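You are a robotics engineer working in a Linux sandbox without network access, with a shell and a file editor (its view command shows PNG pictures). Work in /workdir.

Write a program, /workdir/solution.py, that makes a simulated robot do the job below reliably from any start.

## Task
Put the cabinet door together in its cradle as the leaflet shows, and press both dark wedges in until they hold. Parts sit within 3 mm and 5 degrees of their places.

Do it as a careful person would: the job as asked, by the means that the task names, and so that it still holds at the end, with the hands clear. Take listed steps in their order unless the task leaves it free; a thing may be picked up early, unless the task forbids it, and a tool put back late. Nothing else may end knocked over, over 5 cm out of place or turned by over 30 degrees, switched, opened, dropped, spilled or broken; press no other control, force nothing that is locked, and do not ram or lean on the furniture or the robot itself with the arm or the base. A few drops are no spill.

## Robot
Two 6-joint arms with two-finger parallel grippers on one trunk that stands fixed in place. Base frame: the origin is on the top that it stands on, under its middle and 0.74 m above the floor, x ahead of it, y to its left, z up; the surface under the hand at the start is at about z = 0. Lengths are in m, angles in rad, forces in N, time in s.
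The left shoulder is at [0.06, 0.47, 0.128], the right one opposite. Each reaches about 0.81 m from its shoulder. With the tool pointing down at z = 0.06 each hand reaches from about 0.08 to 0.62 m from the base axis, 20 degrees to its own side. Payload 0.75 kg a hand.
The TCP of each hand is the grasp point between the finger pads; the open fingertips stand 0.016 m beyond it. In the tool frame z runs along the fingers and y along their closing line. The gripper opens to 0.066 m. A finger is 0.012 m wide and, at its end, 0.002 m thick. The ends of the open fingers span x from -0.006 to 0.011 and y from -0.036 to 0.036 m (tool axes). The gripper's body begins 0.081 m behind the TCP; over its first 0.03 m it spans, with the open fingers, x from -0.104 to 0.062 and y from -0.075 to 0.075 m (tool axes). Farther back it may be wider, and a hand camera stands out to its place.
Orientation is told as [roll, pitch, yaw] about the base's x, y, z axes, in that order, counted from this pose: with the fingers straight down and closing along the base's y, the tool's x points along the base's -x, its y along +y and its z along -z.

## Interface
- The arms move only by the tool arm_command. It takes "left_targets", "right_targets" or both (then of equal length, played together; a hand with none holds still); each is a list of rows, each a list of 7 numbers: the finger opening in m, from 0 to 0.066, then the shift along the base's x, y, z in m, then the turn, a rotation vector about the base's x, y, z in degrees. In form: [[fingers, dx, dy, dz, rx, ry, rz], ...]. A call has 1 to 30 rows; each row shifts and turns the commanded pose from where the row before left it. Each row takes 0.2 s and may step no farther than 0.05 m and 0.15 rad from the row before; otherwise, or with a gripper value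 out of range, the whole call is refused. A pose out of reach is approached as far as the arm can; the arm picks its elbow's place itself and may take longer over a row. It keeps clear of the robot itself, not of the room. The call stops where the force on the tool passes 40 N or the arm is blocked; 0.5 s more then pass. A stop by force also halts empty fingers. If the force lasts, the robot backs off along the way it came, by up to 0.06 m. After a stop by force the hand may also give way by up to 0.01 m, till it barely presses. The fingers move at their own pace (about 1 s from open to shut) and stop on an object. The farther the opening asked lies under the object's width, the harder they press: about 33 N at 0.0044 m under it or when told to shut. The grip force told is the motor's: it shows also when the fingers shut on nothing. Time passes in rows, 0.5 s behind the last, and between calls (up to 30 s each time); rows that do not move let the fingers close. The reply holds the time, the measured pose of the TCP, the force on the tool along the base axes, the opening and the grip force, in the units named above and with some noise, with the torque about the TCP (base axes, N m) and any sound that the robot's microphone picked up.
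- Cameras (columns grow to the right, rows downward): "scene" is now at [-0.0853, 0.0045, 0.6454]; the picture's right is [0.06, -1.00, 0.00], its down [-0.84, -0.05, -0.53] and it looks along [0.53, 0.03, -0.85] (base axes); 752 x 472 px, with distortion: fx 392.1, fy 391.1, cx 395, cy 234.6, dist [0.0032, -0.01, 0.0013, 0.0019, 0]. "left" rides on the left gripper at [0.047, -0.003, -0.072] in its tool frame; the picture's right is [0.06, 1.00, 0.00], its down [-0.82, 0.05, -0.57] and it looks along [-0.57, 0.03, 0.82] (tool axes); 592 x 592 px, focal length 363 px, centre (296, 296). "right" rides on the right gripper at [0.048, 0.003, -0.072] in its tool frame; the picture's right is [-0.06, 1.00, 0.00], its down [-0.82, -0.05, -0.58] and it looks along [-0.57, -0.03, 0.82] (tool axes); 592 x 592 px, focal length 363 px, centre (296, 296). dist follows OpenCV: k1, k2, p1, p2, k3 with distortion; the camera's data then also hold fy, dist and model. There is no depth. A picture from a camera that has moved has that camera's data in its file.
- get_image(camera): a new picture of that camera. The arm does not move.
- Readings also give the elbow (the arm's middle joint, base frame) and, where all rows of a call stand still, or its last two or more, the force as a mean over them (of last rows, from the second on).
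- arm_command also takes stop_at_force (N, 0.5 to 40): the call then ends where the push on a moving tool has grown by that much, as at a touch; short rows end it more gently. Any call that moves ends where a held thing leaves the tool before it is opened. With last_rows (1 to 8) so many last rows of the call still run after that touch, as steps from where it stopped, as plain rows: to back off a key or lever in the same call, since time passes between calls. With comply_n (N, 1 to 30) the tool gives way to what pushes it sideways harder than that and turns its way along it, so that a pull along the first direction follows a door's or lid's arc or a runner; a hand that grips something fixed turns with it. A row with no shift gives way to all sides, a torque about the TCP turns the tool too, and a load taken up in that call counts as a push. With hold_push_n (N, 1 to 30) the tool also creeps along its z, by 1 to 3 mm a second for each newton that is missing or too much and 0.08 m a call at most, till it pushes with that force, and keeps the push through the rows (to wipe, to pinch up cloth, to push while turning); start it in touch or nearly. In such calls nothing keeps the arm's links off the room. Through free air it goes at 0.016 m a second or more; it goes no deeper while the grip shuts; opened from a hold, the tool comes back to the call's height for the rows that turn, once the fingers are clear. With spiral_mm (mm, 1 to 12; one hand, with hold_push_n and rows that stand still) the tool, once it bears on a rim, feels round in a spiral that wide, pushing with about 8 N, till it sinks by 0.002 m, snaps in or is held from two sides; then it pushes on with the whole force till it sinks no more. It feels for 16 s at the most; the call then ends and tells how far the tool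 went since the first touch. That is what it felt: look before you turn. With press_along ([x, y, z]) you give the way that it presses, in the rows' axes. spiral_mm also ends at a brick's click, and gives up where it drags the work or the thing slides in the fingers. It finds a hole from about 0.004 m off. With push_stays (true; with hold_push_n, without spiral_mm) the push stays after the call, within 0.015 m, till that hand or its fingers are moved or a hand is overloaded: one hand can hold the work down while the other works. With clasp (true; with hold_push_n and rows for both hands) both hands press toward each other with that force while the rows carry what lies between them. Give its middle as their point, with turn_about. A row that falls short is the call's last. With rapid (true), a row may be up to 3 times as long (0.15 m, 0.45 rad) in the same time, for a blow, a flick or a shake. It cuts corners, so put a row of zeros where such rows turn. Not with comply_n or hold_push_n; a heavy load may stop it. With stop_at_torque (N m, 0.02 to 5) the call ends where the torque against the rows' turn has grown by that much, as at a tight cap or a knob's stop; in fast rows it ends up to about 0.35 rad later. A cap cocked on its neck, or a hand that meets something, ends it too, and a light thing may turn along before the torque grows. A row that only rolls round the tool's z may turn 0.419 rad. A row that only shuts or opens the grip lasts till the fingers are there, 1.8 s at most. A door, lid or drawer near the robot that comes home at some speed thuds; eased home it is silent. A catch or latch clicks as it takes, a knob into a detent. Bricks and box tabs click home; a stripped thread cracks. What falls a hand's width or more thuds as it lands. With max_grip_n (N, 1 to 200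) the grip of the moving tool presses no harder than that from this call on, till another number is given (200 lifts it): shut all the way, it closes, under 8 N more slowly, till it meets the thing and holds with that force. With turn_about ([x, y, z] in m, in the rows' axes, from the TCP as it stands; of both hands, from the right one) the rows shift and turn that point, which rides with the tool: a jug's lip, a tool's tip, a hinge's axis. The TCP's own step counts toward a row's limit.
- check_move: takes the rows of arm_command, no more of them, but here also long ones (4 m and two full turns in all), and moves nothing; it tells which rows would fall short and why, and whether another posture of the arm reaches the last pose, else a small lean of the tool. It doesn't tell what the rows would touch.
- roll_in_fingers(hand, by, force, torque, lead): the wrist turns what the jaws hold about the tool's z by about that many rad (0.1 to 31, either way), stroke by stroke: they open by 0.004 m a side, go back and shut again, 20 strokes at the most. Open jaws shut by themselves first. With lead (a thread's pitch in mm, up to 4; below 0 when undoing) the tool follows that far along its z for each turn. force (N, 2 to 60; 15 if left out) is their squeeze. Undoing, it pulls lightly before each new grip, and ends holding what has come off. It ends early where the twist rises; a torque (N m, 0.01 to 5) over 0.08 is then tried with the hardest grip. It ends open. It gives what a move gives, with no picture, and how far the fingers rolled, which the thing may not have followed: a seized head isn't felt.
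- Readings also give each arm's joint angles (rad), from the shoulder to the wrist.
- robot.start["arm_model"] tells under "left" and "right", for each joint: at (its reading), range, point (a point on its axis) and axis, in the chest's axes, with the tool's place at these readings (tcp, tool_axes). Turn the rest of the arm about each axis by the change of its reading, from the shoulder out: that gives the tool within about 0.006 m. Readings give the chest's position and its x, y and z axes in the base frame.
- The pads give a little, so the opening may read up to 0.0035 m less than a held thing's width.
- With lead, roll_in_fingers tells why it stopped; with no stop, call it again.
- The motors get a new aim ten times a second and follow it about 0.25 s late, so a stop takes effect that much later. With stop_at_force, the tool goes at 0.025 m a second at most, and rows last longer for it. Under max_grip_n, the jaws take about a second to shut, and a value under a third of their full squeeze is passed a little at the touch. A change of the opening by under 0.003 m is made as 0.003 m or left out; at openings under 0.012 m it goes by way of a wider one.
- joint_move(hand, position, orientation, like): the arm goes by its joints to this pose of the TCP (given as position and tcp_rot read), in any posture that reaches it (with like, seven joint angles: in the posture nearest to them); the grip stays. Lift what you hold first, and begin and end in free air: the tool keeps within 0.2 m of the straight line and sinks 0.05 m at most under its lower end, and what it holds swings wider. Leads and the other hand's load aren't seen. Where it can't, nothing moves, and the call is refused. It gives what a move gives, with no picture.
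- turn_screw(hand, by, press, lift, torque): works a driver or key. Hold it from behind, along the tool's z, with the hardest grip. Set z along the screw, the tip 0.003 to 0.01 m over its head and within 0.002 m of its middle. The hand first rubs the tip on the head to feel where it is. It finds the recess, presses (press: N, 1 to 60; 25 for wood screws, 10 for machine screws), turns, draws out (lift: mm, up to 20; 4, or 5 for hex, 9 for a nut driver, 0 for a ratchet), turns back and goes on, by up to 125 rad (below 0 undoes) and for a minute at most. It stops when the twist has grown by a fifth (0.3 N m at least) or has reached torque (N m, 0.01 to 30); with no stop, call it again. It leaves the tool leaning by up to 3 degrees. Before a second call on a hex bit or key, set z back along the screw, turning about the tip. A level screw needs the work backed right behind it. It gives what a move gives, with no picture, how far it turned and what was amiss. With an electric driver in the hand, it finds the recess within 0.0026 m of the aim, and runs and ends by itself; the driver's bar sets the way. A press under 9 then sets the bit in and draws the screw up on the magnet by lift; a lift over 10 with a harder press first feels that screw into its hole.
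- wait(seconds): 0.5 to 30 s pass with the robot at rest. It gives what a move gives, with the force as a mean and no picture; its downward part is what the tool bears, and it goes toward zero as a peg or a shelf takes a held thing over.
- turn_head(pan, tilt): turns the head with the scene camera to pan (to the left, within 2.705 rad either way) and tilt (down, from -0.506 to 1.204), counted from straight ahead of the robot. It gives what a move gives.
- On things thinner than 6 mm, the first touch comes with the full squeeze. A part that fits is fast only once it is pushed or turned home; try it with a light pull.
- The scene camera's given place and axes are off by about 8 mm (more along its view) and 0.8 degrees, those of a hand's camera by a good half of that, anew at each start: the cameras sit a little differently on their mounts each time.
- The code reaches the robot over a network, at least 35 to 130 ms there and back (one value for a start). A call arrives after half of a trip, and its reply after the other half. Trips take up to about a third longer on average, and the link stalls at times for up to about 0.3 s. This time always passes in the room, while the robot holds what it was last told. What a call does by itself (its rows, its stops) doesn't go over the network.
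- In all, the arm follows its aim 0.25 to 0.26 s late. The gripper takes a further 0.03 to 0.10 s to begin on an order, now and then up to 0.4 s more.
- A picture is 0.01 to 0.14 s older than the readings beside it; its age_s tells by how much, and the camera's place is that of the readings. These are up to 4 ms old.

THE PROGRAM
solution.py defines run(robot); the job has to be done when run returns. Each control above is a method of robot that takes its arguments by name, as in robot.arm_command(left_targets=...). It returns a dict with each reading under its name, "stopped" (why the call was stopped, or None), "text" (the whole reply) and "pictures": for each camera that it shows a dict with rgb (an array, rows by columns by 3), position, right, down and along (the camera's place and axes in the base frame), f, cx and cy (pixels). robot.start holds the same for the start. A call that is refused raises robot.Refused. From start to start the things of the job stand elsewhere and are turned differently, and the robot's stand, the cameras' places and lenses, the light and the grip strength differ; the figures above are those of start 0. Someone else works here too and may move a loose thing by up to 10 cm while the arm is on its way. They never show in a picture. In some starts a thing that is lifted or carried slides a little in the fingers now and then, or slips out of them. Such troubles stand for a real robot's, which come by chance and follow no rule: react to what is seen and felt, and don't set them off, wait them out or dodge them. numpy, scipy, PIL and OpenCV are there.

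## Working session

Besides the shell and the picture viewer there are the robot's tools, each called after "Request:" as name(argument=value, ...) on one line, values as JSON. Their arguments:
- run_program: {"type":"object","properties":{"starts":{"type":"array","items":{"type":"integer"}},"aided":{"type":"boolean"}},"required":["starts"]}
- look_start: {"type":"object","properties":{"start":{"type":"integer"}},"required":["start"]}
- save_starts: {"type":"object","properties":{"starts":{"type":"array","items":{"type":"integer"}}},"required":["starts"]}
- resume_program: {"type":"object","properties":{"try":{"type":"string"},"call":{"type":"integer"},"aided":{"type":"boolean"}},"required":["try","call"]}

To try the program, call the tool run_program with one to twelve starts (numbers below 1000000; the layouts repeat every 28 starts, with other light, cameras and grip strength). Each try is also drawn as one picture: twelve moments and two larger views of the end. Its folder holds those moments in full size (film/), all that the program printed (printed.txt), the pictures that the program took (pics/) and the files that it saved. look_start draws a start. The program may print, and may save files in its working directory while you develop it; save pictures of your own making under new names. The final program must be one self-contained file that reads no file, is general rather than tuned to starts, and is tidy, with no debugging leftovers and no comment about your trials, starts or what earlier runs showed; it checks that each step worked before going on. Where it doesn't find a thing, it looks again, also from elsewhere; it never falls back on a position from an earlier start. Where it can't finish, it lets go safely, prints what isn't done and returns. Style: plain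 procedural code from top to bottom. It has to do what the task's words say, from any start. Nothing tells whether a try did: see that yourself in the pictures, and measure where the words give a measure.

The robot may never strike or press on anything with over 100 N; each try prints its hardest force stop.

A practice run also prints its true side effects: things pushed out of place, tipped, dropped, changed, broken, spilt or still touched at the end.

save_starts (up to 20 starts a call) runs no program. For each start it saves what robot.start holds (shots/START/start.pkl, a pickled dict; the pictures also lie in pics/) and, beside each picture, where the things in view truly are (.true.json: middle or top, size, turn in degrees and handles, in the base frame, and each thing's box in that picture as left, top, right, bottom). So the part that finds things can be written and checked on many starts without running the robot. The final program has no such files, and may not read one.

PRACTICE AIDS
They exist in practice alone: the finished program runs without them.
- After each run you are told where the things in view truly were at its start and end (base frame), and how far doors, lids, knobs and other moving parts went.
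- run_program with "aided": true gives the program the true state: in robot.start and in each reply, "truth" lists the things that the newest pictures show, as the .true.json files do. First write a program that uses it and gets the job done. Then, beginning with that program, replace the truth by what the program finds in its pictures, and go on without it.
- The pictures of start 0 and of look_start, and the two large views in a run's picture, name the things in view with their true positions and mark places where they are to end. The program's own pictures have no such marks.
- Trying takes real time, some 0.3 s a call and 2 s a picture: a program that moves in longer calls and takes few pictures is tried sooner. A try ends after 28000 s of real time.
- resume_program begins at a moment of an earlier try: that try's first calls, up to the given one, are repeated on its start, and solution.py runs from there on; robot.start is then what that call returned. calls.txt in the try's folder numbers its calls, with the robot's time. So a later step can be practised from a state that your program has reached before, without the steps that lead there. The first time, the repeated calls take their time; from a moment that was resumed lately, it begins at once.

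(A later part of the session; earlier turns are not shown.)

```bash
cd /workdir; cat src/f_move.py
```

```text
# ---------------------------------------------------------------- moving

# A joint starts to move only once its aim leads it by this much, beyond what its load asks for.
FRICTION = np.array([0.0048, 0.0105, 0.0075, 0.003, 0.0025, 0.005])
JERK = np.array([0.001, 0.0015, 0.003, 0.002, 0.002, 0.003])        # how far from its goal it then stops
GIVE = np.array([0.0035, 0.0035, 0.0028, 0.018, 0.012, 0.03])       # radians for each N m


def bodies_of(job, *without):
    """Shapes and poses of the things, but for the named ones."""
    return [(SHAPES[thing["kind"]], thing["pose"]) for name, thing in job["things"].items()
            if name not in without and thing["state"] != "lost"]


def fixtures(job):
    return [name for name, thing in job["things"].items() if thing["state"] == "fixed"]


def tool_of(arm):
    return tool_pose(arm["hand"], arm["joints"], arm["errors"])


def holder_of(job, name):
    return next((arm for arm in job["arms"].values() if arm["held"] == name), None)


def call(job, control, **arguments):
    """Calls the robot and keeps its readings. Raises RuntimeError on a stop or if a held part is gone."""
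    reply = getattr(job["robot"], control)(**arguments)
    if job["pressed"] and "snap" in str(reply.get("heard")):
        job["pressed"].update(fast=True, pose=job["pressed"]["seat"])
    for hand, arm in job["arms"].items():
        read_arm(arm, reply)
        if reply["stopped"] and (arguments.get("hand") == hand or hand + "_targets" in arguments):
            arm.update(aim=arm["joints"].copy(), knocked=True)
    for arm in job["arms"].values():
        if arm["held"]:
            thing = job["things"][arm["held"]]
            thing["pose"] = tool_of(arm) @ arm["grip"]
            if arm["width"] < 0.003:
                arm["held"] = None
                thing.update(state="lost", tumbled=True)
                raise RuntimeError(f"the {thing['kind']} slipped out of the hand")
    if reply["stopped"]:
        raise RuntimeError(f"a move was stopped: {reply['stopped']}")
    return reply


def read_arm(arm, reply):
    """Keeps the joint readings, made finer by the reading of the tool's place."""
    hand = arm["hand"]
    joints = np.delete(reply[hand + "_joint angles"], 2)
    axes, origins = links(hand, joints, NO_ERRORS)
    slopes = joint_slopes(hand, axes, origins, origins[5])[:3]
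    miss = reply[hand + "_position"] - origins[5]
    arm["joints"] = joints + slopes.T @ np.linalg.solve(slopes @ slopes.T + 0.01 * np.eye(3), miss)
    arm["width"] = reply[hand + "_width"]
    arm["force"] = np.array(reply[hand + "_contact_force"])


def send(job, arm, aims):
    """Leads the arm through these joint aims, a row for each."""
    for first in range(0, len(aims), 30):
        rows = []
        for aim in aims[first:first + 30]:
            step = difference(tool_pose(arm["hand"], aim, NO_ERRORS), tool_pose(arm["hand"], arm["aim"], NO_ERRORS))
            parts = 1 + int(max(length(step[:3]) / 0.045, length(step[3:]) / 0.14))
            rows += [[arm["opening"], *(step[:3] / parts).tolist(), *np.degrees(step[3:] / parts).tolist()]] * parts
            arm["aim"] = aim
        for start in range(0, len(rows), 30):
            call(job, "arm_command", **{arm["hand"] + "_targets": rows[start:start + 30]})


def set_fingers(job, arm, opening):
    opening = float(np.clip(opening, 0, OPEN))
    if opening != arm["opening"]:
        arm["opening"] = opening
        send(job, arm, [arm["aim"]])


def sag(arm, joints):
    """The lead that the joints need to bear the arm's own weight."""
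    axes, origins = links(arm["hand"], joints, NO_ERRORS)
    lifts = joint_slopes(arm["hand"], axes, origins, origins[5] - 0.1 * axes[5][:, 2])[2]
    return lifts * [0, 0.038, 0.028, 0.085, 0.07, 0]


def swing(job, arm, goal, splits=0):
    """One straight move in joint space; in halves or by rows if the robot refuses it."""
    start, aim = arm["joints"], goal + sag(arm, goal)
    tool = tool_pose(arm["hand"], aim, NO_ERRORS)
    axes = tool[:3, :3] @ TOOL_DOWN
    angles = np.arctan2([axes[2, 1], -axes[2, 0], axes[1, 0]], [axes[2, 2], length(axes[:2, 0]), axes[0, 0]])
    try:
        before, arm["aim"] = arm["aim"], aim
        call(job, "joint_move", hand=arm["hand"], position=tool[:3, 3].tolist(), orientation=angles.tolist(),
             like=np.insert(aim, 2, 0).tolist())
    except job["robot"].Refused:
        arm["aim"] = before
        if splits < 2:
            swing(job, arm, (start + goal) / 2, splits + 1)
            return swing(job, arm, goal, splits + 1)
        send(job, arm, np.linspace(before, aim, 2 + int(np.abs(aim - before).max() / 0.06))[1:])
    if np.abs(difference(tool, tool_pose(arm["hand"], arm["joints"], NO_ERRORS))).max() > 0.1:
        raise RuntimeError(f"the {arm['hand']} arm did not get to its posture")
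    seen = aim - arm["joints"] - FRICTION * np.sign(goal - start) - sag(arm, goal)
    arm["lead"] = sag(arm, goal) + np.clip(0.4 * seen, -0.004, 0.004) * (np.abs(goal - start) > 0.04)


def obstacles_for(job, arm, *without):
    return bodies_of(job, arm["held"], *without) + arm_bodies(job["arms"][OTHER[arm["hand"]]])


def load_of(job, arm):
    return load_balls(SHAPES[job["things"][arm["held"]]["kind"]], arm["grip"]) if arm["held"] else None


def way_out(arm, joints, room):
    """Postures that begin with these and take the hand straight back or up, out of a tight place."""
    tool = tool_pose(arm["hand"], joints, arm["errors"])
    best, most = joints[None], room(joints)[0]
    least = most - 0.002
    for way in (np.array([0, 0, 1]), -tool[:3, 2]):
        tools = np.array([shift(*way * 0.01 * k) @ tool for k in range(13)])
        path = postures(arm["hand"], tools, arm["errors"])[int(joints[4] < 0)]
        for count in range(2, len(path) + 1):
            if most > ROOM or not (np.abs(path[count - 1] - path[count - 2]) < 0.25).all():
                break
            here = room(path[count - 1])[0]
            if here < least:
                break
            if here > most + 0.002:
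                best, most = path[:count], here
    return best


def travel(job, arm, goal):
    """Takes the arm and what it holds to a posture, round everything that is known."""
    if np.abs(goal - arm["joints"]).max() < 0.04:
        return
    bodies, load = obstacles_for(job, arm), load_of(job, arm)

    def room(joints):
        return room_for(arm, joints, bodies, arm["width"], load, job["floor"])

    leaving, coming = way_out(arm, arm["joints"], room), way_out(arm, goal, room)[::-1]
    path = (route(leaving[-1], coming[0], room, ROOM, job["rng"])
            or route(leaving[-1], coming[0], room, 0.6 * ROOM, job["rng"]))
    if path is None:
        raise RuntimeError(f"no free way for the {arm['hand']} arm")
    lead_along(job, arm, leaving[1:])
    for corner in path:
        for stage in np.linspace(arm["joints"], corner, 2 + int(np.abs(corner - arm["joints"]) @ LEVERS / 1.1))[1:]:
            swing(job, arm, stage)
    if np.abs(arm["joints"] - coming[0]).max() > 0.15:
        raise RuntimeError(f"the {arm['hand']} arm did not get to its posture")
    lead_along(job, arm, coming[1:], free=True)


def park(job, arm):
    travel(job, arm, PARKED)


def lead_along(job, arm, path, free=False):
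    """Leads the joints through these postures, making up for their friction and sag. In free air it learns the sag."""
    if not len(path):
        return
    before = arm["joints"]
    lead = np.clip(arm["aim"] - before, arm["lead"] - FRICTION - 0.005, arm["lead"] + FRICTION + 0.005)
    aims = []
    for joints, step in zip(path, np.diff(np.vstack([before, path]), axis=0)):
        way = np.sign(step) * (np.abs(step) * min(len(path), 3) > 0.001)
        wanted = arm["lead"] + FRICTION * way
        lead = np.where(way * (wanted - lead) > 0, wanted, lead)
        aims.append(joints + lead)
    send(job, arm, aims)
    arm["lead"] = arm["lead"] + sag(arm, path[-1]) - sag(arm, before)
    if free and np.abs(path[-1] - arm["joints"]).max() < 0.012:
        seen = arm["aim"] - arm["joints"] - FRICTION * way
        arm["lead"] = arm["lead"] + 0.35 * (seen - arm["lead"]) * (way * (arm["joints"] - before) > 0.003)


def follow(job, arm, tools, free=False):
    """Leads the tool through these poses, which lie close to one another."""
    path = postures(arm["hand"], np.array(tools), arm["errors"])[int(arm["joints"][4] < 0)]
    if not (np.abs(np.diff(np.vstack([arm["joints"], path]), axis=0)) < 0.4).all():
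        raise RuntimeError(f"the {arm['hand']} arm can't follow a straight line here")
    lead_along(job, arm, path, free)


def steer(job, arm, goal, free=False):
    """Leads the tool along a straight line."""
    start = tool_of(arm)
    change = difference(goal, start)
    count = 1 + int(max(length(change[:3]), 0.2 * length(change[3:])) / 0.01)
    follow(job, arm, [nudged(start, change * k / count) for k in range(1, count + 1)], free)


def edge_toward(job, arm, goal, points, weights, free):
    """A short move with only those joints whose help outweighs their jerk. Gives False if there are none.

    The weights tell how much a miss of the tool's given points counts, along the base's axes.
    """
    tool = tool_of(arm)
    axes, origins = links(arm["hand"], arm["joints"], arm["errors"])
    scale = np.array(weights) / np.sqrt(len(points))
    slopes = [joint_slopes(arm["hand"], axes, origins, point) for point in apply(tool, points)]
    slopes = np.vstack([scale[:, None] * slope[:3] for slope in slopes] + [0.06 * slopes[0][3:]])
    miss = np.r_[(scale * (apply(goal, points) - apply(tool, points))).ravel(), 0.06 * difference(goal, tool)[3:]]
    best, least = None, miss @ miss
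    for chosen in (np.arange(1, 64)[:, None] >> np.arange(6) & 1):
        used = slopes * chosen
        step = np.linalg.solve(used.T @ used + 1e-5 * np.eye(6), used.T @ miss)
        left = ((miss - used @ step) ** 2).sum() + ((used * JERK) ** 2).sum()
        if left < least:
            best, least = step, left
    if best is not None:
        lead_along(job, arm, arm["joints"] + np.outer([0.5, 1], best), free)
    return best is not None


def settle(job, arm, goal, points=(PINCH,), weights=(1, 1, 1), tries=5):
    """Brings the tool's given points as near to their goal as the joints allow. Gives the miss that is left."""
    if length(difference(goal, tool_of(arm)) * [1, 1, 1, 0.2, 0.2, 0.2]) > 0.008:
        steer(job, arm, goal, free=True)
    for _ in range(tries):
        if not edge_toward(job, arm, goal, points, weights, True):
            break
    return np.linalg.norm((apply(goal, points) - apply(tool_of(arm), points)) * weights, axis=1).max()


def press(job, arm, touch, force):
    """Lets the fingertips bear down with this force, straight above or below where this tool pose has them."""
    rise = (apply(tool_of(arm), FINGERTIP) - apply(touch, FINGERTIP))[2]
    joints = postures(arm["hand"], shift(z=rise) @ touch, arm["errors"])[int(arm["joints"][4] < 0)]
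    if not (np.abs(joints - arm["joints"]) < 0.1).all():
        raise RuntimeError(f"the {arm['hand']} hand has slid off")
    axes, origins = links(arm["hand"], joints, arm["errors"])
    torques = -force * joint_slopes(arm["hand"], axes, origins, apply(shift(z=rise) @ touch, FINGERTIP))[2]
    aim = joints + arm["lead"] + GIVE * torques + FRICTION * np.clip(torques / 0.5, -1, 1) * 0.8
    send(job, arm, np.linspace(arm["aim"], aim, 2 + int(np.abs(aim - arm["aim"]).max() / 0.015))[1:])


# ---------------------------------------------------------------- looking

def snap(job, camera):
    """A picture whose camera pose is fitted to the cradle and racks; this also calibrates the camera or arm."""
    view = view_of(job["robot"].get_image(camera=camera)["pictures"][camera])
    view.update(camera=camera, robot=POLE + [body for arm in job["arms"].values() for body in arm_bodies(arm)])
    arm = job["arms"].get(camera)
    jitter = spread_of(0.0004, 0.0012)
    if arm:
        view["pose"], slope = camera_model(arm, arm["joints"])
        doubt, wide = slope @ arm["doubt"] @ slope.T + 2 * jitter, spread_of(0.008, 0.04)
    else:
        view["pose"], doubt = job["scene"] or (view["pose"], spread_of(0.008, 0.015))
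        wide = spread_of(0.008, 0.015)
    colour = table_colour(view, bodies_of(job))
    if colour is not None and len(job["table"][camera]) < 7:
        job["table"][camera].append(colour)
    usual = np.median(job["table"][camera] or job["table"]["scene"], 0)
    view["table"] = usual if colour is None else usual - usual.mean() + colour.mean()
    if not job["things"]:
        return view
    names = fixtures(job)
    fixed, others = [(SHAPES[name], job["things"][name]["pose"]) for name in names], bodies_of(job, *names)
    found = fit_camera(view, fixed, others, view["pose"], doubt, job["rng"])
    for _ in range(3):
        if found["support"] < 0.55 and found["count"] > 60 and (not arm or len(arm["sightings"]) < 6):
            again = fit_camera(view, fixed, others, view["pose"], wide, job["rng"])
            found = again if again["support"] > found["support"] else found
    if found["support"] >= 0.55 and found["count"] > 30:
        view.update(pose=found["pose"], fitted=True)
        if not arm:
            job["scene"] = view["pose"], 2 * jitter
        elif found["count"] > 60:
            trust = np.linalg.inv(np.linalg.inv(found["weight"] / 4 + np.eye(6)) + jitter)
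            arm["sightings"].append((arm["joints"], view["pose"], trust))
            calibrate(arm)
    return view


def pictures(job, *cameras):
    call(job, "wait", seconds=0.5)
    return [snap(job, camera) for camera in cameras]


def singly(job, *cameras):
    """Pictures as groups of one, to be fitted one after another."""
    return [[view] for view in pictures(job, *cameras)]


def viewpoint(job, arm, points, distance, liking, without=(), keep_off=()):
    """The posture from which the hand's camera best shows the points; liking(view, joints) adds to the choice."""
    rng, middle = job["rng"], points.mean(0)
    count = 1500
    rise, heading = rng.uniform(0.15, 1.45, count), rng.uniform(-np.pi, np.pi, count)
    axes = about(2, heading) @ about(1, np.pi / 2 + rise) @ about(2, rng.uniform(-np.pi, np.pi, count))
    places = middle - axes[..., 2] * rng.uniform(*distance, (count, 1))
    cameras = pose(axes @ about(0, -rng.uniform(0.0, 0.4, count)), places)
    _, joints, cost = reachable(arm, (cameras @ inverse(arm["mount"]))[:, None])
    joints = joints[:, 0]
    cost = 0.2 * cost + 0.08 * np.abs(joints - arm["joints"]) @ LEVERS
    kept = np.nonzero(cost < np.quantile(np.r_[cost, 9], 0.7))[0][:300]
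    if len(kept):
        bodies = obstacles_for(job, arm) + list(keep_off)
        kept = kept[room_for(arm, joints[kept], bodies, arm["width"], None, job["floor"]) > ROOM + 0.005][:100]
    best, most = None, -np.inf
    for index in kept:
        view = {**arm["lens"], "pose": camera_model(arm, joints[index])[0],
                "robot": POLE + arm_bodies(arm, joints[index])[:2] + arm_bodies(job["arms"][OTHER[arm["hand"]]])}
        shown = showing(view, points, bodies_of(job, *without)).mean()
        worth = shown + liking(view, joints[index]) - cost[index] if shown > 0.2 else -np.inf
        if worth > most:
            best, most = joints[index], worth
    return best


def look_at(job, arm, points, distance, liking, without=(), keep_off=()):
    """Takes the free hand to a good viewpoint and gives its picture in a list, or an empty list."""
    set_fingers(job, arm, OPEN)
    joints = viewpoint(job, arm, points, distance, liking, without, keep_off)
    if joints is None:
        return []
    travel(job, arm, joints)
    return pictures(job, arm["hand"])


def skin_of(thing):
    return apply(thing["pose"], SHAPES[thing["kind"]]["skin"][:40])


def refit(job, name, groups, doubt):
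    """Fits a thing to one group of views after another, about where it should be; the last counts most.

    Gives 1, and keeps the new pose, if some group bears it out; else -1 if one speaks against it; else 0.
    """
    thing = job["things"][name]
    shape, others = SHAPES[thing["kind"]], bodies_of(job, name)
    verdict = 0
    for views in filter(None, groups):
        best = None
        for scale in (1, 3, 3, 6, 10):
            found = fit_body(views, shape, others, thing["pose"], doubt * scale ** 2, job["rng"])
            if scale > 1:
                found = fit_body(views, shape, others, found["pose"], doubt, job["rng"])
                found["support"] -= 5 / (found["count"] + 5)        # a wide search matches a few edges by chance
            if not best or found["support"] + found["worth"] > best["support"] + best["worth"] + 0.02 * scale:
                best = found
            if best["count"] < 8 or (scale > 1 and best["support"] > 0.7):
                break
        if best["support"] > 0.5:
            thing["pose"], verdict = best["pose"], 1
            doubt = np.linalg.inv(np.linalg.inv(doubt) + best["weight"] / 4) + spread_of(0.0012, 0.006)
        elif not verdict and best["support"] < 0.33 and best["count"] > 25:
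            verdict = -1
    arm = holder_of(job, name)
    if arm:
        arm["grip"] = inverse(tool_of(arm)) @ thing["pose"]
    return verdict


def other_poses(job, arm, views):
    """Where the held part may have got to, by turning about the line of the pads or by sliding between the fingers."""
    tool, grip, rng, count = tool_of(arm), arm["grip"], job["rng"], 15000
    for angle in (0.5, -0.5, 1, -1, 1.5, -1.5):
        yield tool @ shift(*PINCH) @ turn(y=angle) @ shift(*-PINCH) @ grip
    shape = SHAPES[job["things"][arm["held"]]["kind"]]
    touches = apply(grip, rng.uniform(shape["low"], shape["high"], (count, 3))) * [1, 0, 1]
    angles, depths = rng.uniform(-np.pi, np.pi, count), rng.uniform(-0.06, 0.008, count)
    frames = (tool @ pose(about(1, angles), np.outer(depths, (0, 0, 1)))
              @ pose(about(1, np.zeros(count)), -touches) @ grip)
    maps = [evidence(view, shape["material"], bodies_of(job, arm["held"])) for view in views]
    points = (shape["skin"][:60] @ np.swapaxes(frames[:, :3, :3], 1, 2) + frames[:, None, :3, 3]).astype(np.float32)
    yield from frames[np.argsort(-agreement(votes(views, maps, points)).mean(1))[:4]]


def measure_held(job, arm, *groups):
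    """Finds how the part lies in the hand. Of a wedge, the fingers hide too much from the hand's own camera."""
    tool, thing, grip = tool_of(arm), job["things"][arm["held"]], arm["grip"]
    twist = 0.025 if arm["width"] > 0.03 else 0.015
    groups = [[view for view in views if (view["camera"], thing["kind"]) != (arm["hand"], "wedge")] for views in groups]
    for number, frame in enumerate(itertools.chain([tool @ grip], other_poses(job, arm, sum(groups, [])))):
        thing["pose"], carry = frame, carried_to(apply(tool, PINCH), frame[:3, 3])
        doubt = carry @ own_spread(tool, np.array([0.003, 0.0015, 0.003]), np.array([twist, 0.04, twist])) @ carry.T
        if refit(job, arm["held"], groups, doubt) >= (1 if number else 0):
            return
    arm["grip"], thing["pose"] = grip, tool @ grip
    raise RuntimeError(f"the {thing['kind']} can't be made out in the hand")
```

```bash
cd /workdir; cat dev/lg.sh dev/lc.sh dev/z_debug.py dev/build.sh; grep -n "Trouble\|Not done" runs/035_start196/printed.txt
```

```text
#!/bin/bash
# lg.sh RUN from to [all]
f=/workdir/runs/$1/log.txt
if [ -n "$4" ]; then awk -v a=$2 -v b=$3 '$1>=a && $1<=b' $f | cut -c1-210; else awk -v a=${2:-0} -v b=${3:-99999} '$1>=a && $1<=b' $f | grep -vE "^ *[0-9]+ +[0-9.]+ +(steer|snap|edge|settle|groove_c|close_on|deliver|check_placed|lower|REFUSED|-> [0-9.]+$)" | sed -E 's/^ *([0-9]+) +[0-9.]+ +/\1 /' | cut -c1-200; fi
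#!/bin/bash
# lc.sh RUN from to : very compact log
/workdir/dev/lg.sh $1 $2 $3 | grep -vE "recall|-> None|-> False|find $|press|pass_rim|-> True" | sed -E 's/ moved \[[^]]*\]//; s/ +/ /g; s/refit/rf/; s/take_one.*/take/' | cut -c1-${4:-130}

# ================= debug layer =================
import pickle,time,traceback,sys,warnings
np.set_printoptions(precision=2,suppress=True,linewidth=220)
LOG=open('log.txt','w');DB={'n':0,'clock':0,'depth':0,'views':[],'calls':[],'job':None,'t0':time.time(),'truth':None}
def log(*a): print('%4d %6.1f'%(DB['n'],DB['clock']),' '*DB['depth'],*a,file=LOG,flush=True)
def mm(d): return '[%s|%s]'%(' '.join('%.1f'%x for x in d[:3]*1000),' '.join('%.1f'%x for x in np.degrees(d[3:])))
class Wrap:
    def __init__(s,r): s.r=r;s.start=r.start;s.Refused=r.Refused
    def __getattr__(s,k):
        def f(**a):
            DB['n']+=1
            try: rep=getattr(s.r,k)(**a)
            except s.Refused as e: DB['n']-=1;log('REFUSED',k,str(e)[:200]);raise
            DB['clock']=rep.get('clock',DB['clock'])
            if rep.get('truth'): DB['truth']=rep['truth']
            if k!='get_image':
                DB['calls'].append((DB['n'],k,a,{x:y for x,y in rep.items() if x not in('pictures','text','truth')},{h:(m['aim'].copy(),m['lead'].copy()) for h,m in DB['job']['arms'].items()} if DB['job'] else None))
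                if rep['stopped']: log('STOPPED',k,rep['stopped'])
                t=[l for l in rep['text'].split('\n') if any(w in l.lower() for w in ('sound','heard','click','thud','short'))]
                if t: log('TEXT',' '.join(t)[:200])
            return rep
        return f
def traced(name,show=lambda *a,**k:'',after=None,check=False):
    f=globals()[name]
    def g(*a,**k):
        if check: checkpoint(name)
        log(name,show(*a,**k));DB['depth']+=1
        try:
            r=f(*a,**k)
            if after: log('->',after(r,*a,**k))
            return r
        except RuntimeError as e: raise
        finally: DB['depth']-=1
    globals()[name]=g
def checkpoint(name):
    job=DB['job'];pickle.dump({k:v for k,v in job.items() if k!='robot'},open('ck_%04d.pkl'%DB['n'],'wb'));dump()
def dump(): pickle.dump({'views':DB['views'],'calls':DB['calls']},open('log.pkl','wb'))
NAME={id(s):k for k,s in SHAPES.items()}
_fit_camera,_snap,_fit_body,_begin,_run=fit_camera,snap,fit_body,begin,run
def fit_camera(view,fixed,others,start,doubt,rng):
    r=_fit_camera(view,fixed,others,start,doubt,rng);DB['cam']='s%.2f n%d %s'%(r['support'],r['count'],mm(difference(r['pose'],start)));return r
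def snap(job,camera):
    DB['cam']='';v=_snap(job,camera);v['n']=DB['n'];log('snap',camera,DB['cam'],'' if v.get('fitted') else 'UNFIT')
    DB['views'].append({**{k:x for k,x in v.items() if k not in('image','robot')},'camera':camera,'robot':[(NAME[id(s)],T) for s,T in v['robot']],'things':{k:dict(t) for k,t in job['things'].items()}});return v
def fit_body(views,shape,others,start,doubt,rng):
    r=_fit_body(views,shape,others,start,doubt,rng);DB.setdefault('fits',[]).append((views[0].get('n'),r['support'],r['worth'],r['count']));return r
_refit=refit
def refit(job,name,groups,doubt):
    DB['fits']=[];t=job['things'][name];b=t['pose'];r=_refit(job,name,groups,doubt);views=sum(groups,[])
    log('refit',name,r,' '.join('%d:s%.2f w%.2f n%d'%max([f for f in DB['fits'] if f[0]==g[0]['n']],key=lambda f:f[1]+f[2]) for g in groups if g),'moved',mm(difference(t['pose'],b)),('seat '+mm(difference(inverse(t['seat'])@t['pose'],pose()))) if 'seat' in t else t['pose'][:3,3]*1000)
    for v in DB['views'][-4:]:
        if v['n'] in [u['n'] for u in views]: v['things'][name]=dict(t)
    return r
def begin(robot):
    if RESUME:
        job=pickle.load(open(RESUME,'rb'));job.setdefault('pressed',None);[a.setdefault('failed',[]) for a in job['arms'].values()];[t.setdefault(k,0) for t in job['things'].values() for k in('tries','misses','moves','pushes','puts','fast','tumbled')];job['robot']=robot;DB['n']=int(RESUME[-8:-4])
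        globals().update(find_jig=lambda j:True,survey=lambda j:True)
    else: job=_begin(robot)
    DB['job']=job;return job
def desc(g): return 'cl%s ap%s pin%s'%('xyz'[np.abs(g[:3,1]).argmax()],np.round(g[:3,2],1),np.round(apply(g,PINCH)*1000).astype(int))
traced('find_jig',after=lambda r,job:job['jig'][:2,3]*1000);traced('survey',after=lambda r,job:[a['errors']*1000 for a in job['arms'].values()])
traced('find',lambda v,s,*a:NAME[id(s)],lambda r,*a:r and 'score %.2f s%.2f w%.2f n%d %s'%(r['score'],r['support'],r['worth'],r['count'],r['pose'][:3,3]*1000))
traced('take_one',lambda job,n,**k:n);traced('deliver');traced('set_down')
traced('pick',lambda job,n,p:'%s %s %s cost %.1f'%(n,p['arm']['hand'],desc(p['grasp']),p['cost']))
traced('hand_over',lambda job,g,p:'to %s %s'%(p['arm']['hand'],desc(p['grasp'])))
traced('close_on',after=lambda r,job,n,p:'width %.4f'%p['arm']['width'])
traced('put',lambda job,a,p:'%s %s seat %s cost %.1f'%(a['held'],a['hand'],p['seat'][:3,3]*1000,p['cost']))
traced('push_home',lambda job,n:n);traced('lower');traced('check_placed')
traced('groove_contrast',after=lambda r,*a:r)
traced('settle',after=lambda r,*a,**k:'%.1f'%(r*1000))
_steer,_press=steer,press
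def steer(job,arm,goal,*a,**k):
    b=difference(goal,tool_of(arm));_steer(job,arm,goal,*a,**k);log('steer',arm['hand'][0],mm(b),'miss',mm(difference(tool_of(arm),goal)),'F',arm['force'].round(0))
_edge=edge_toward
def edge_toward(job,arm,goal,pts,*a):
    e=lambda:((apply(tool_of(arm),pts)-apply(goal,pts))*1000).round(1).tolist();b=e();r=_edge(job,arm,goal,pts,*a)
    if r: log('edge',b,'->',e(),'F',arm['force'].round(0))
    return r
traced('wiggle',lambda j,a,t,h,r:'%.1f'%(h*1000),lambda r,j,a,t,*x:height_of(t)*1000)
def press(job,arm,p,f):
    b=tool_of(arm);_press(job,arm,p,f);log('press [%.0f]'%f,'moved',mm(difference(tool_of(arm),b)),'F',arm['force'].round(0),'off',((apply(tool_of(arm),FINGERTIP)-apply(p,FINGERTIP))*1000).round(1))
_build=build_door
class Done(Exception): pass
def build_door(job):
    checkpoint('fit')
    if STOP_AFTER and seated(job['things'][STOP_AFTER]): raise Done
    try: return _build(job)
    except RuntimeError as e:
        DB['troubles']=DB.get('troubles',0)+1;log('TROUBLE',e)
        if DB['troubles']>TROUBLES: print('stop:',e);raise Done
        raise
def truth_near(T):
    t=min(DB['truth'] or [],key=lambda t:length(t['centre']-T[:3,3]),default=None)
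    return t and 'truth %s %s tilt %.0f yaw %.0f'%(t['name'],np.round((t['centre']-T[:3,3])*1000,1),t['tilt'],t['yaw'])
traced('find',lambda *a:'',lambda r,*a:r and truth_near(r['pose']))
traced('feel_down',after=lambda r,job,arm,*a:apply(tool_of(arm),FINGERTIP)*1000)
traced('recall',lambda job,n,v:n,lambda r,job,n,v:r and job['things'][n]['state'])
traced('drag',lambda job,n:n);traced('scoop',lambda job,n,p:'%s %s %s cost %.1f open %.3f'%(n,p['arm']['hand'],desc(p['grasp']),p['cost'],p['opening']),lambda r,job,n,p:p['arm']['width'])
def drop_now(job):
    arm=[a for a in job['arms'].values() if a['held']][0];log('TEST DROP');arm['opening']=.066
    try: send(job,arm,[arm['aim']])
    except RuntimeError: pass
    n=arm['held']
    if n: arm['held']=None;job['things'][n].update(state='lost',tumbled=True)
    raise RuntimeError('test drop')
_pick=pick
def pick(job,name,plan):
    _pick(job,name,plan)
    if name in DROP:
        d=DROP.pop(name);arm=plan['arm']
        steer(job,arm,shift(z=d[2])@tool_of(arm));steer(job,arm,shift(*d[:2])@tool_of(arm)@turn(x=d[3]));drop_now(job)
import os
START=int(os.getcwd().split('start')[-1]) if 'start' in os.getcwd() else 0
if RANDOM:
    _r=np.random.default_rng(START);PLAN={n:(_r.uniform(2,11) if _r.random()<.85 else _r.uniform(11,30)) for n in _r.choice(sum(STEPS,[]),min(RANDOM,8),replace=False,p=np.array([1,1,1,2,2,3,2,2])/14)}
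    if RANDOM==9: PLAN={n:_r.uniform(2,11) for n in STEPS[3]}
    log('PLAN',PLAN);_close,_swing,_send=close_on,swing,send
    def close_on(job,name,plan):
        _close(job,name,plan)
        if name in PLAN: DB['drop']=(name,DB['clock']+PLAN.pop(name)-.5)
    def due(arm,ahead): return arm['held'] and DB.get('drop') and DB['drop'][0]==arm['held'] and DB['clock']+ahead>=DB['drop'][1]
    def swing(job,arm,goal,splits=0):
        if due(arm,3):
            DB['drop']=None;_swing(job,arm,arm['joints']+_r.uniform(.1,1)*(goal-arm['joints']));drop_now(job)
        return _swing(job,arm,goal,splits)
    def send(job,arm,aims):
        if due(arm,0): DB['drop']=None;drop_now(job)
        return _send(job,arm,aims)
if START in WRONG:
    RACKS.update({1:{'panel rack':(-0.1,-0.42)},2:{'wedge block':(-.1,.25)},3:{'panel rack':(0.2,0.3),'wedge block':(-.1,.25),'rail rack':(0.2,-.35)}}[WRONG[START]]);JIG.update(RACKS)
traced('plan_tweeze',lambda j,n:n,lambda r,*a:r and 'w%.0f o%.0f cost %.1f'%(r['width']*1000,r['opening']*1000,r['cost']))
traced('pass_rim',lambda j,a,w,r:r,lambda r,*a:r)
traced('comes_free',after=lambda r,*a:r)
if START in DEAF:
    _call=call
    def call(job,control,**a):
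        p=job['pressed']
        if p and p is job['things'].get(DEAF[START]): job['pressed']=None
        return _call(job,control,**a)
def run(robot):
    try: _run(Wrap(robot))
    except Done: pass
    except Exception: traceback.print_exc(file=LOG);print(traceback.format_exc()[-600:])
    checkpoint('end');log('end');print('calls',DB['n'],'clock %.0f real %.0f cpu %.0f'%(DB['clock'],time.time()-DB['t0'],time.process_time()))
#!/bin/bash
# build.sh            -> clean solution.py ; build.sh dbg [extra python line] -> with debug layer
cd /workdir
cat src/[a-z]_*.py > solution.py
if [ "$1" = dbg ]; then echo "" >> solution.py; echo "RESUME=None;DEAF={};RANDOM=0;WRONG={};TROUBLES=8;DROP={};STOP_AFTER=None;$2" >> solution.py; cat dev/z_debug.py >> solution.py; fi
python -c "import ast;ast.parse(open('solution.py').read())" && wc -l solution.py
1:Trouble: the rail has shifted.
2:Trouble: the rail is not where it was.
3:Trouble: the upper stile slipped out of the hand.
4:Trouble: the wedge slipped out of the hand.
5:Trouble: the wedge is not where it was.
6:Trouble: the wedge is not where it was.
7:Trouble: the wedge is not where it was.
8:Trouble: the wedge is not where it was.
9:Trouble: the wedge is not where it was.
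10:Trouble: the wedge is not where it was.
11:Trouble: the wedge is not where it was.
12:Not done: wedge 2.
```

```bash
cd /workdir; dev/lg.sh 035_start196 960 1300 | sed -E 's/ +/ /g' | cut -c1-175 | head -150
```

```text
960 recall wedge 2
960 -> False
960 find 
960 find wedge
960 -> score 0.94 s0.59 w0.42 n38 [ 323.98 -194.03 24.91]
960 -> None
962 take_one ['wedge 2']
971 refit wedge 2 0 966:s0.49 w0.28 n70 moved [0.0 0.0 0.0|0.0 0.0 0.0] seat [-22.2 62.0 -190.6|3.8 -1.6 55.0]
971 TROUBLE the wedge is not where it was
987 recall wedge 2
987 -> False
987 find 
987 find wedge
987 -> score 0.91 s0.64 w0.42 n58 [ 323.78 -194.75 24.8 ]
987 -> None
989 take_one ['wedge 2']
989 pick wedge 2 right clx ap[ 0. 0.4 -0.9] pin[ 0 0 17] cost 0.7
995 refit wedge 2 0 994:s0.47 w0.31 n12 995:s0.43 w0.32 n18 moved [0.0 0.0 0.0|0.0 0.0 0.0] seat [-22.0 62.7 -190.7|0.6 -3.1 -178.9]
995 TROUBLE the wedge is not where it was
1014 recall wedge 2
1014 -> False
1014 find 
1014 find wedge
1014 -> score 0.92 s0.76 w0.45 n43 [ 323.4 -193.05 22.43]
1014 -> None
1016 take_one ['wedge 2']
1016 pick wedge 2 right clx ap[ 0. 0.4 -0.9] pin[ 0 -3 19] cost 1.8
1022 refit wedge 2 0 1021:s0.00 w0.00 n0 1022:s0.48 w0.17 n22 moved [0.0 0.0 0.0|0.0 0.0 0.0] seat [-21.6 61.0 -193.1|1.4 0.6 -172.6]
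1022 TROUBLE the wedge is not where it was
1039 recall wedge 2
1039 -> loose
1041 take_one ['wedge 2']
1041 pick wedge 2 right clx ap[ 0. 0.4 -0.9] pin[ 0 -3 19] cost 2.6
1047 refit wedge 2 0 1046:s0.00 w0.00 n0 1047:s0.59 w0.31 n24 moved [0.0 0.0 0.0|0.0 0.0 0.0] seat [-21.1 61.4 -193.0|1.1 0.8 -172.5]
1047 TROUBLE the wedge is not where it was
1066 recall wedge 2
1066 -> loose
1068 take_one ['wedge 2']
1080 refit wedge 2 1 1074:s0.86 w0.67 n105 moved [-0.1 0.3 -0.1|0.3 -0.4 -0.8] seat [-21.8 60.7 -191.8|-10.4 179.1 0.2]
1080 pick wedge 2 right clx ap[ 0. -0.4 0.9] pin[ 0 3 -14] cost 5.0
1085 refit wedge 2 0 1084:s0.00 w0.00 n0 1085:s0.33 w0.38 n12 moved [0.0 0.0 0.0|0.0 0.0 0.0] seat [-21.8 60.7 -191.8|-10.4 179.1 0.2]
1085 TROUBLE the wedge is not where it was
1104 recall wedge 2
1104 -> loose
1106 take_one ['wedge 2']
1115 refit wedge 2 1 1111:s0.86 w0.61 n127 moved [-0.4 -0.2 1.7|0.2 -0.1 8.4] seat [-21.3 61.0 -191.5|-23.6 178.0 -0.9]
1115 plan_tweeze wedge 2
1115 -> w9 o22 cost -3.7
1115 pick wedge 2 right cly ap[-0.3 -0.2 0.9] pin[ 0 2 -21] cost -3.7
1123 refit wedge 2 0 1122:s0.00 w0.00 n0 1123:s0.57 w0.37 n44 moved [0.0 0.0 0.0|0.0 0.0 0.0] seat [-21.3 61.0 -191.5|-23.6 178.0 -0.9]
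1123 TROUBLE the wedge is not where it was
1141 recall wedge 2
1141 -> loose
1143 take_one ['wedge 2']
1150 refit wedge 2 1 1147:s0.93 w0.52 n79 moved [0.2 -0.3 -1.3|-0.1 -0.1 -3.4] seat [-22.0 60.8 -192.9|-18.2 178.6 -0.9]
1150 plan_tweeze wedge 2
1150 -> w7 o20 cost -4.0
1150 pick wedge 2 right clx ap[-0.1 -0.2 1. ] pin[ 1 -1 -15] cost -4.0
1156 refit wedge 2 1 1155:s0.00 w0.00 n0 1156:s0.57 w0.44 n44 moved [-0.4 0.7 0.7|-0.1 -0.4 -0.0] seat [-21.6 60.1 -192.2|-18.2 178.9 -0.6]
1166 -> width 0.0063
1170 refit wedge 2 0 1169:s0.00 w0.00 n0 moved [0.0 0.0 0.0|0.0 0.0 0.0] seat [-19.9 60.7 -151.1|10.5 174.3 -0.4]
1170 set_down 
1179 TROUBLE the wedge is not where it was
1182 end
```

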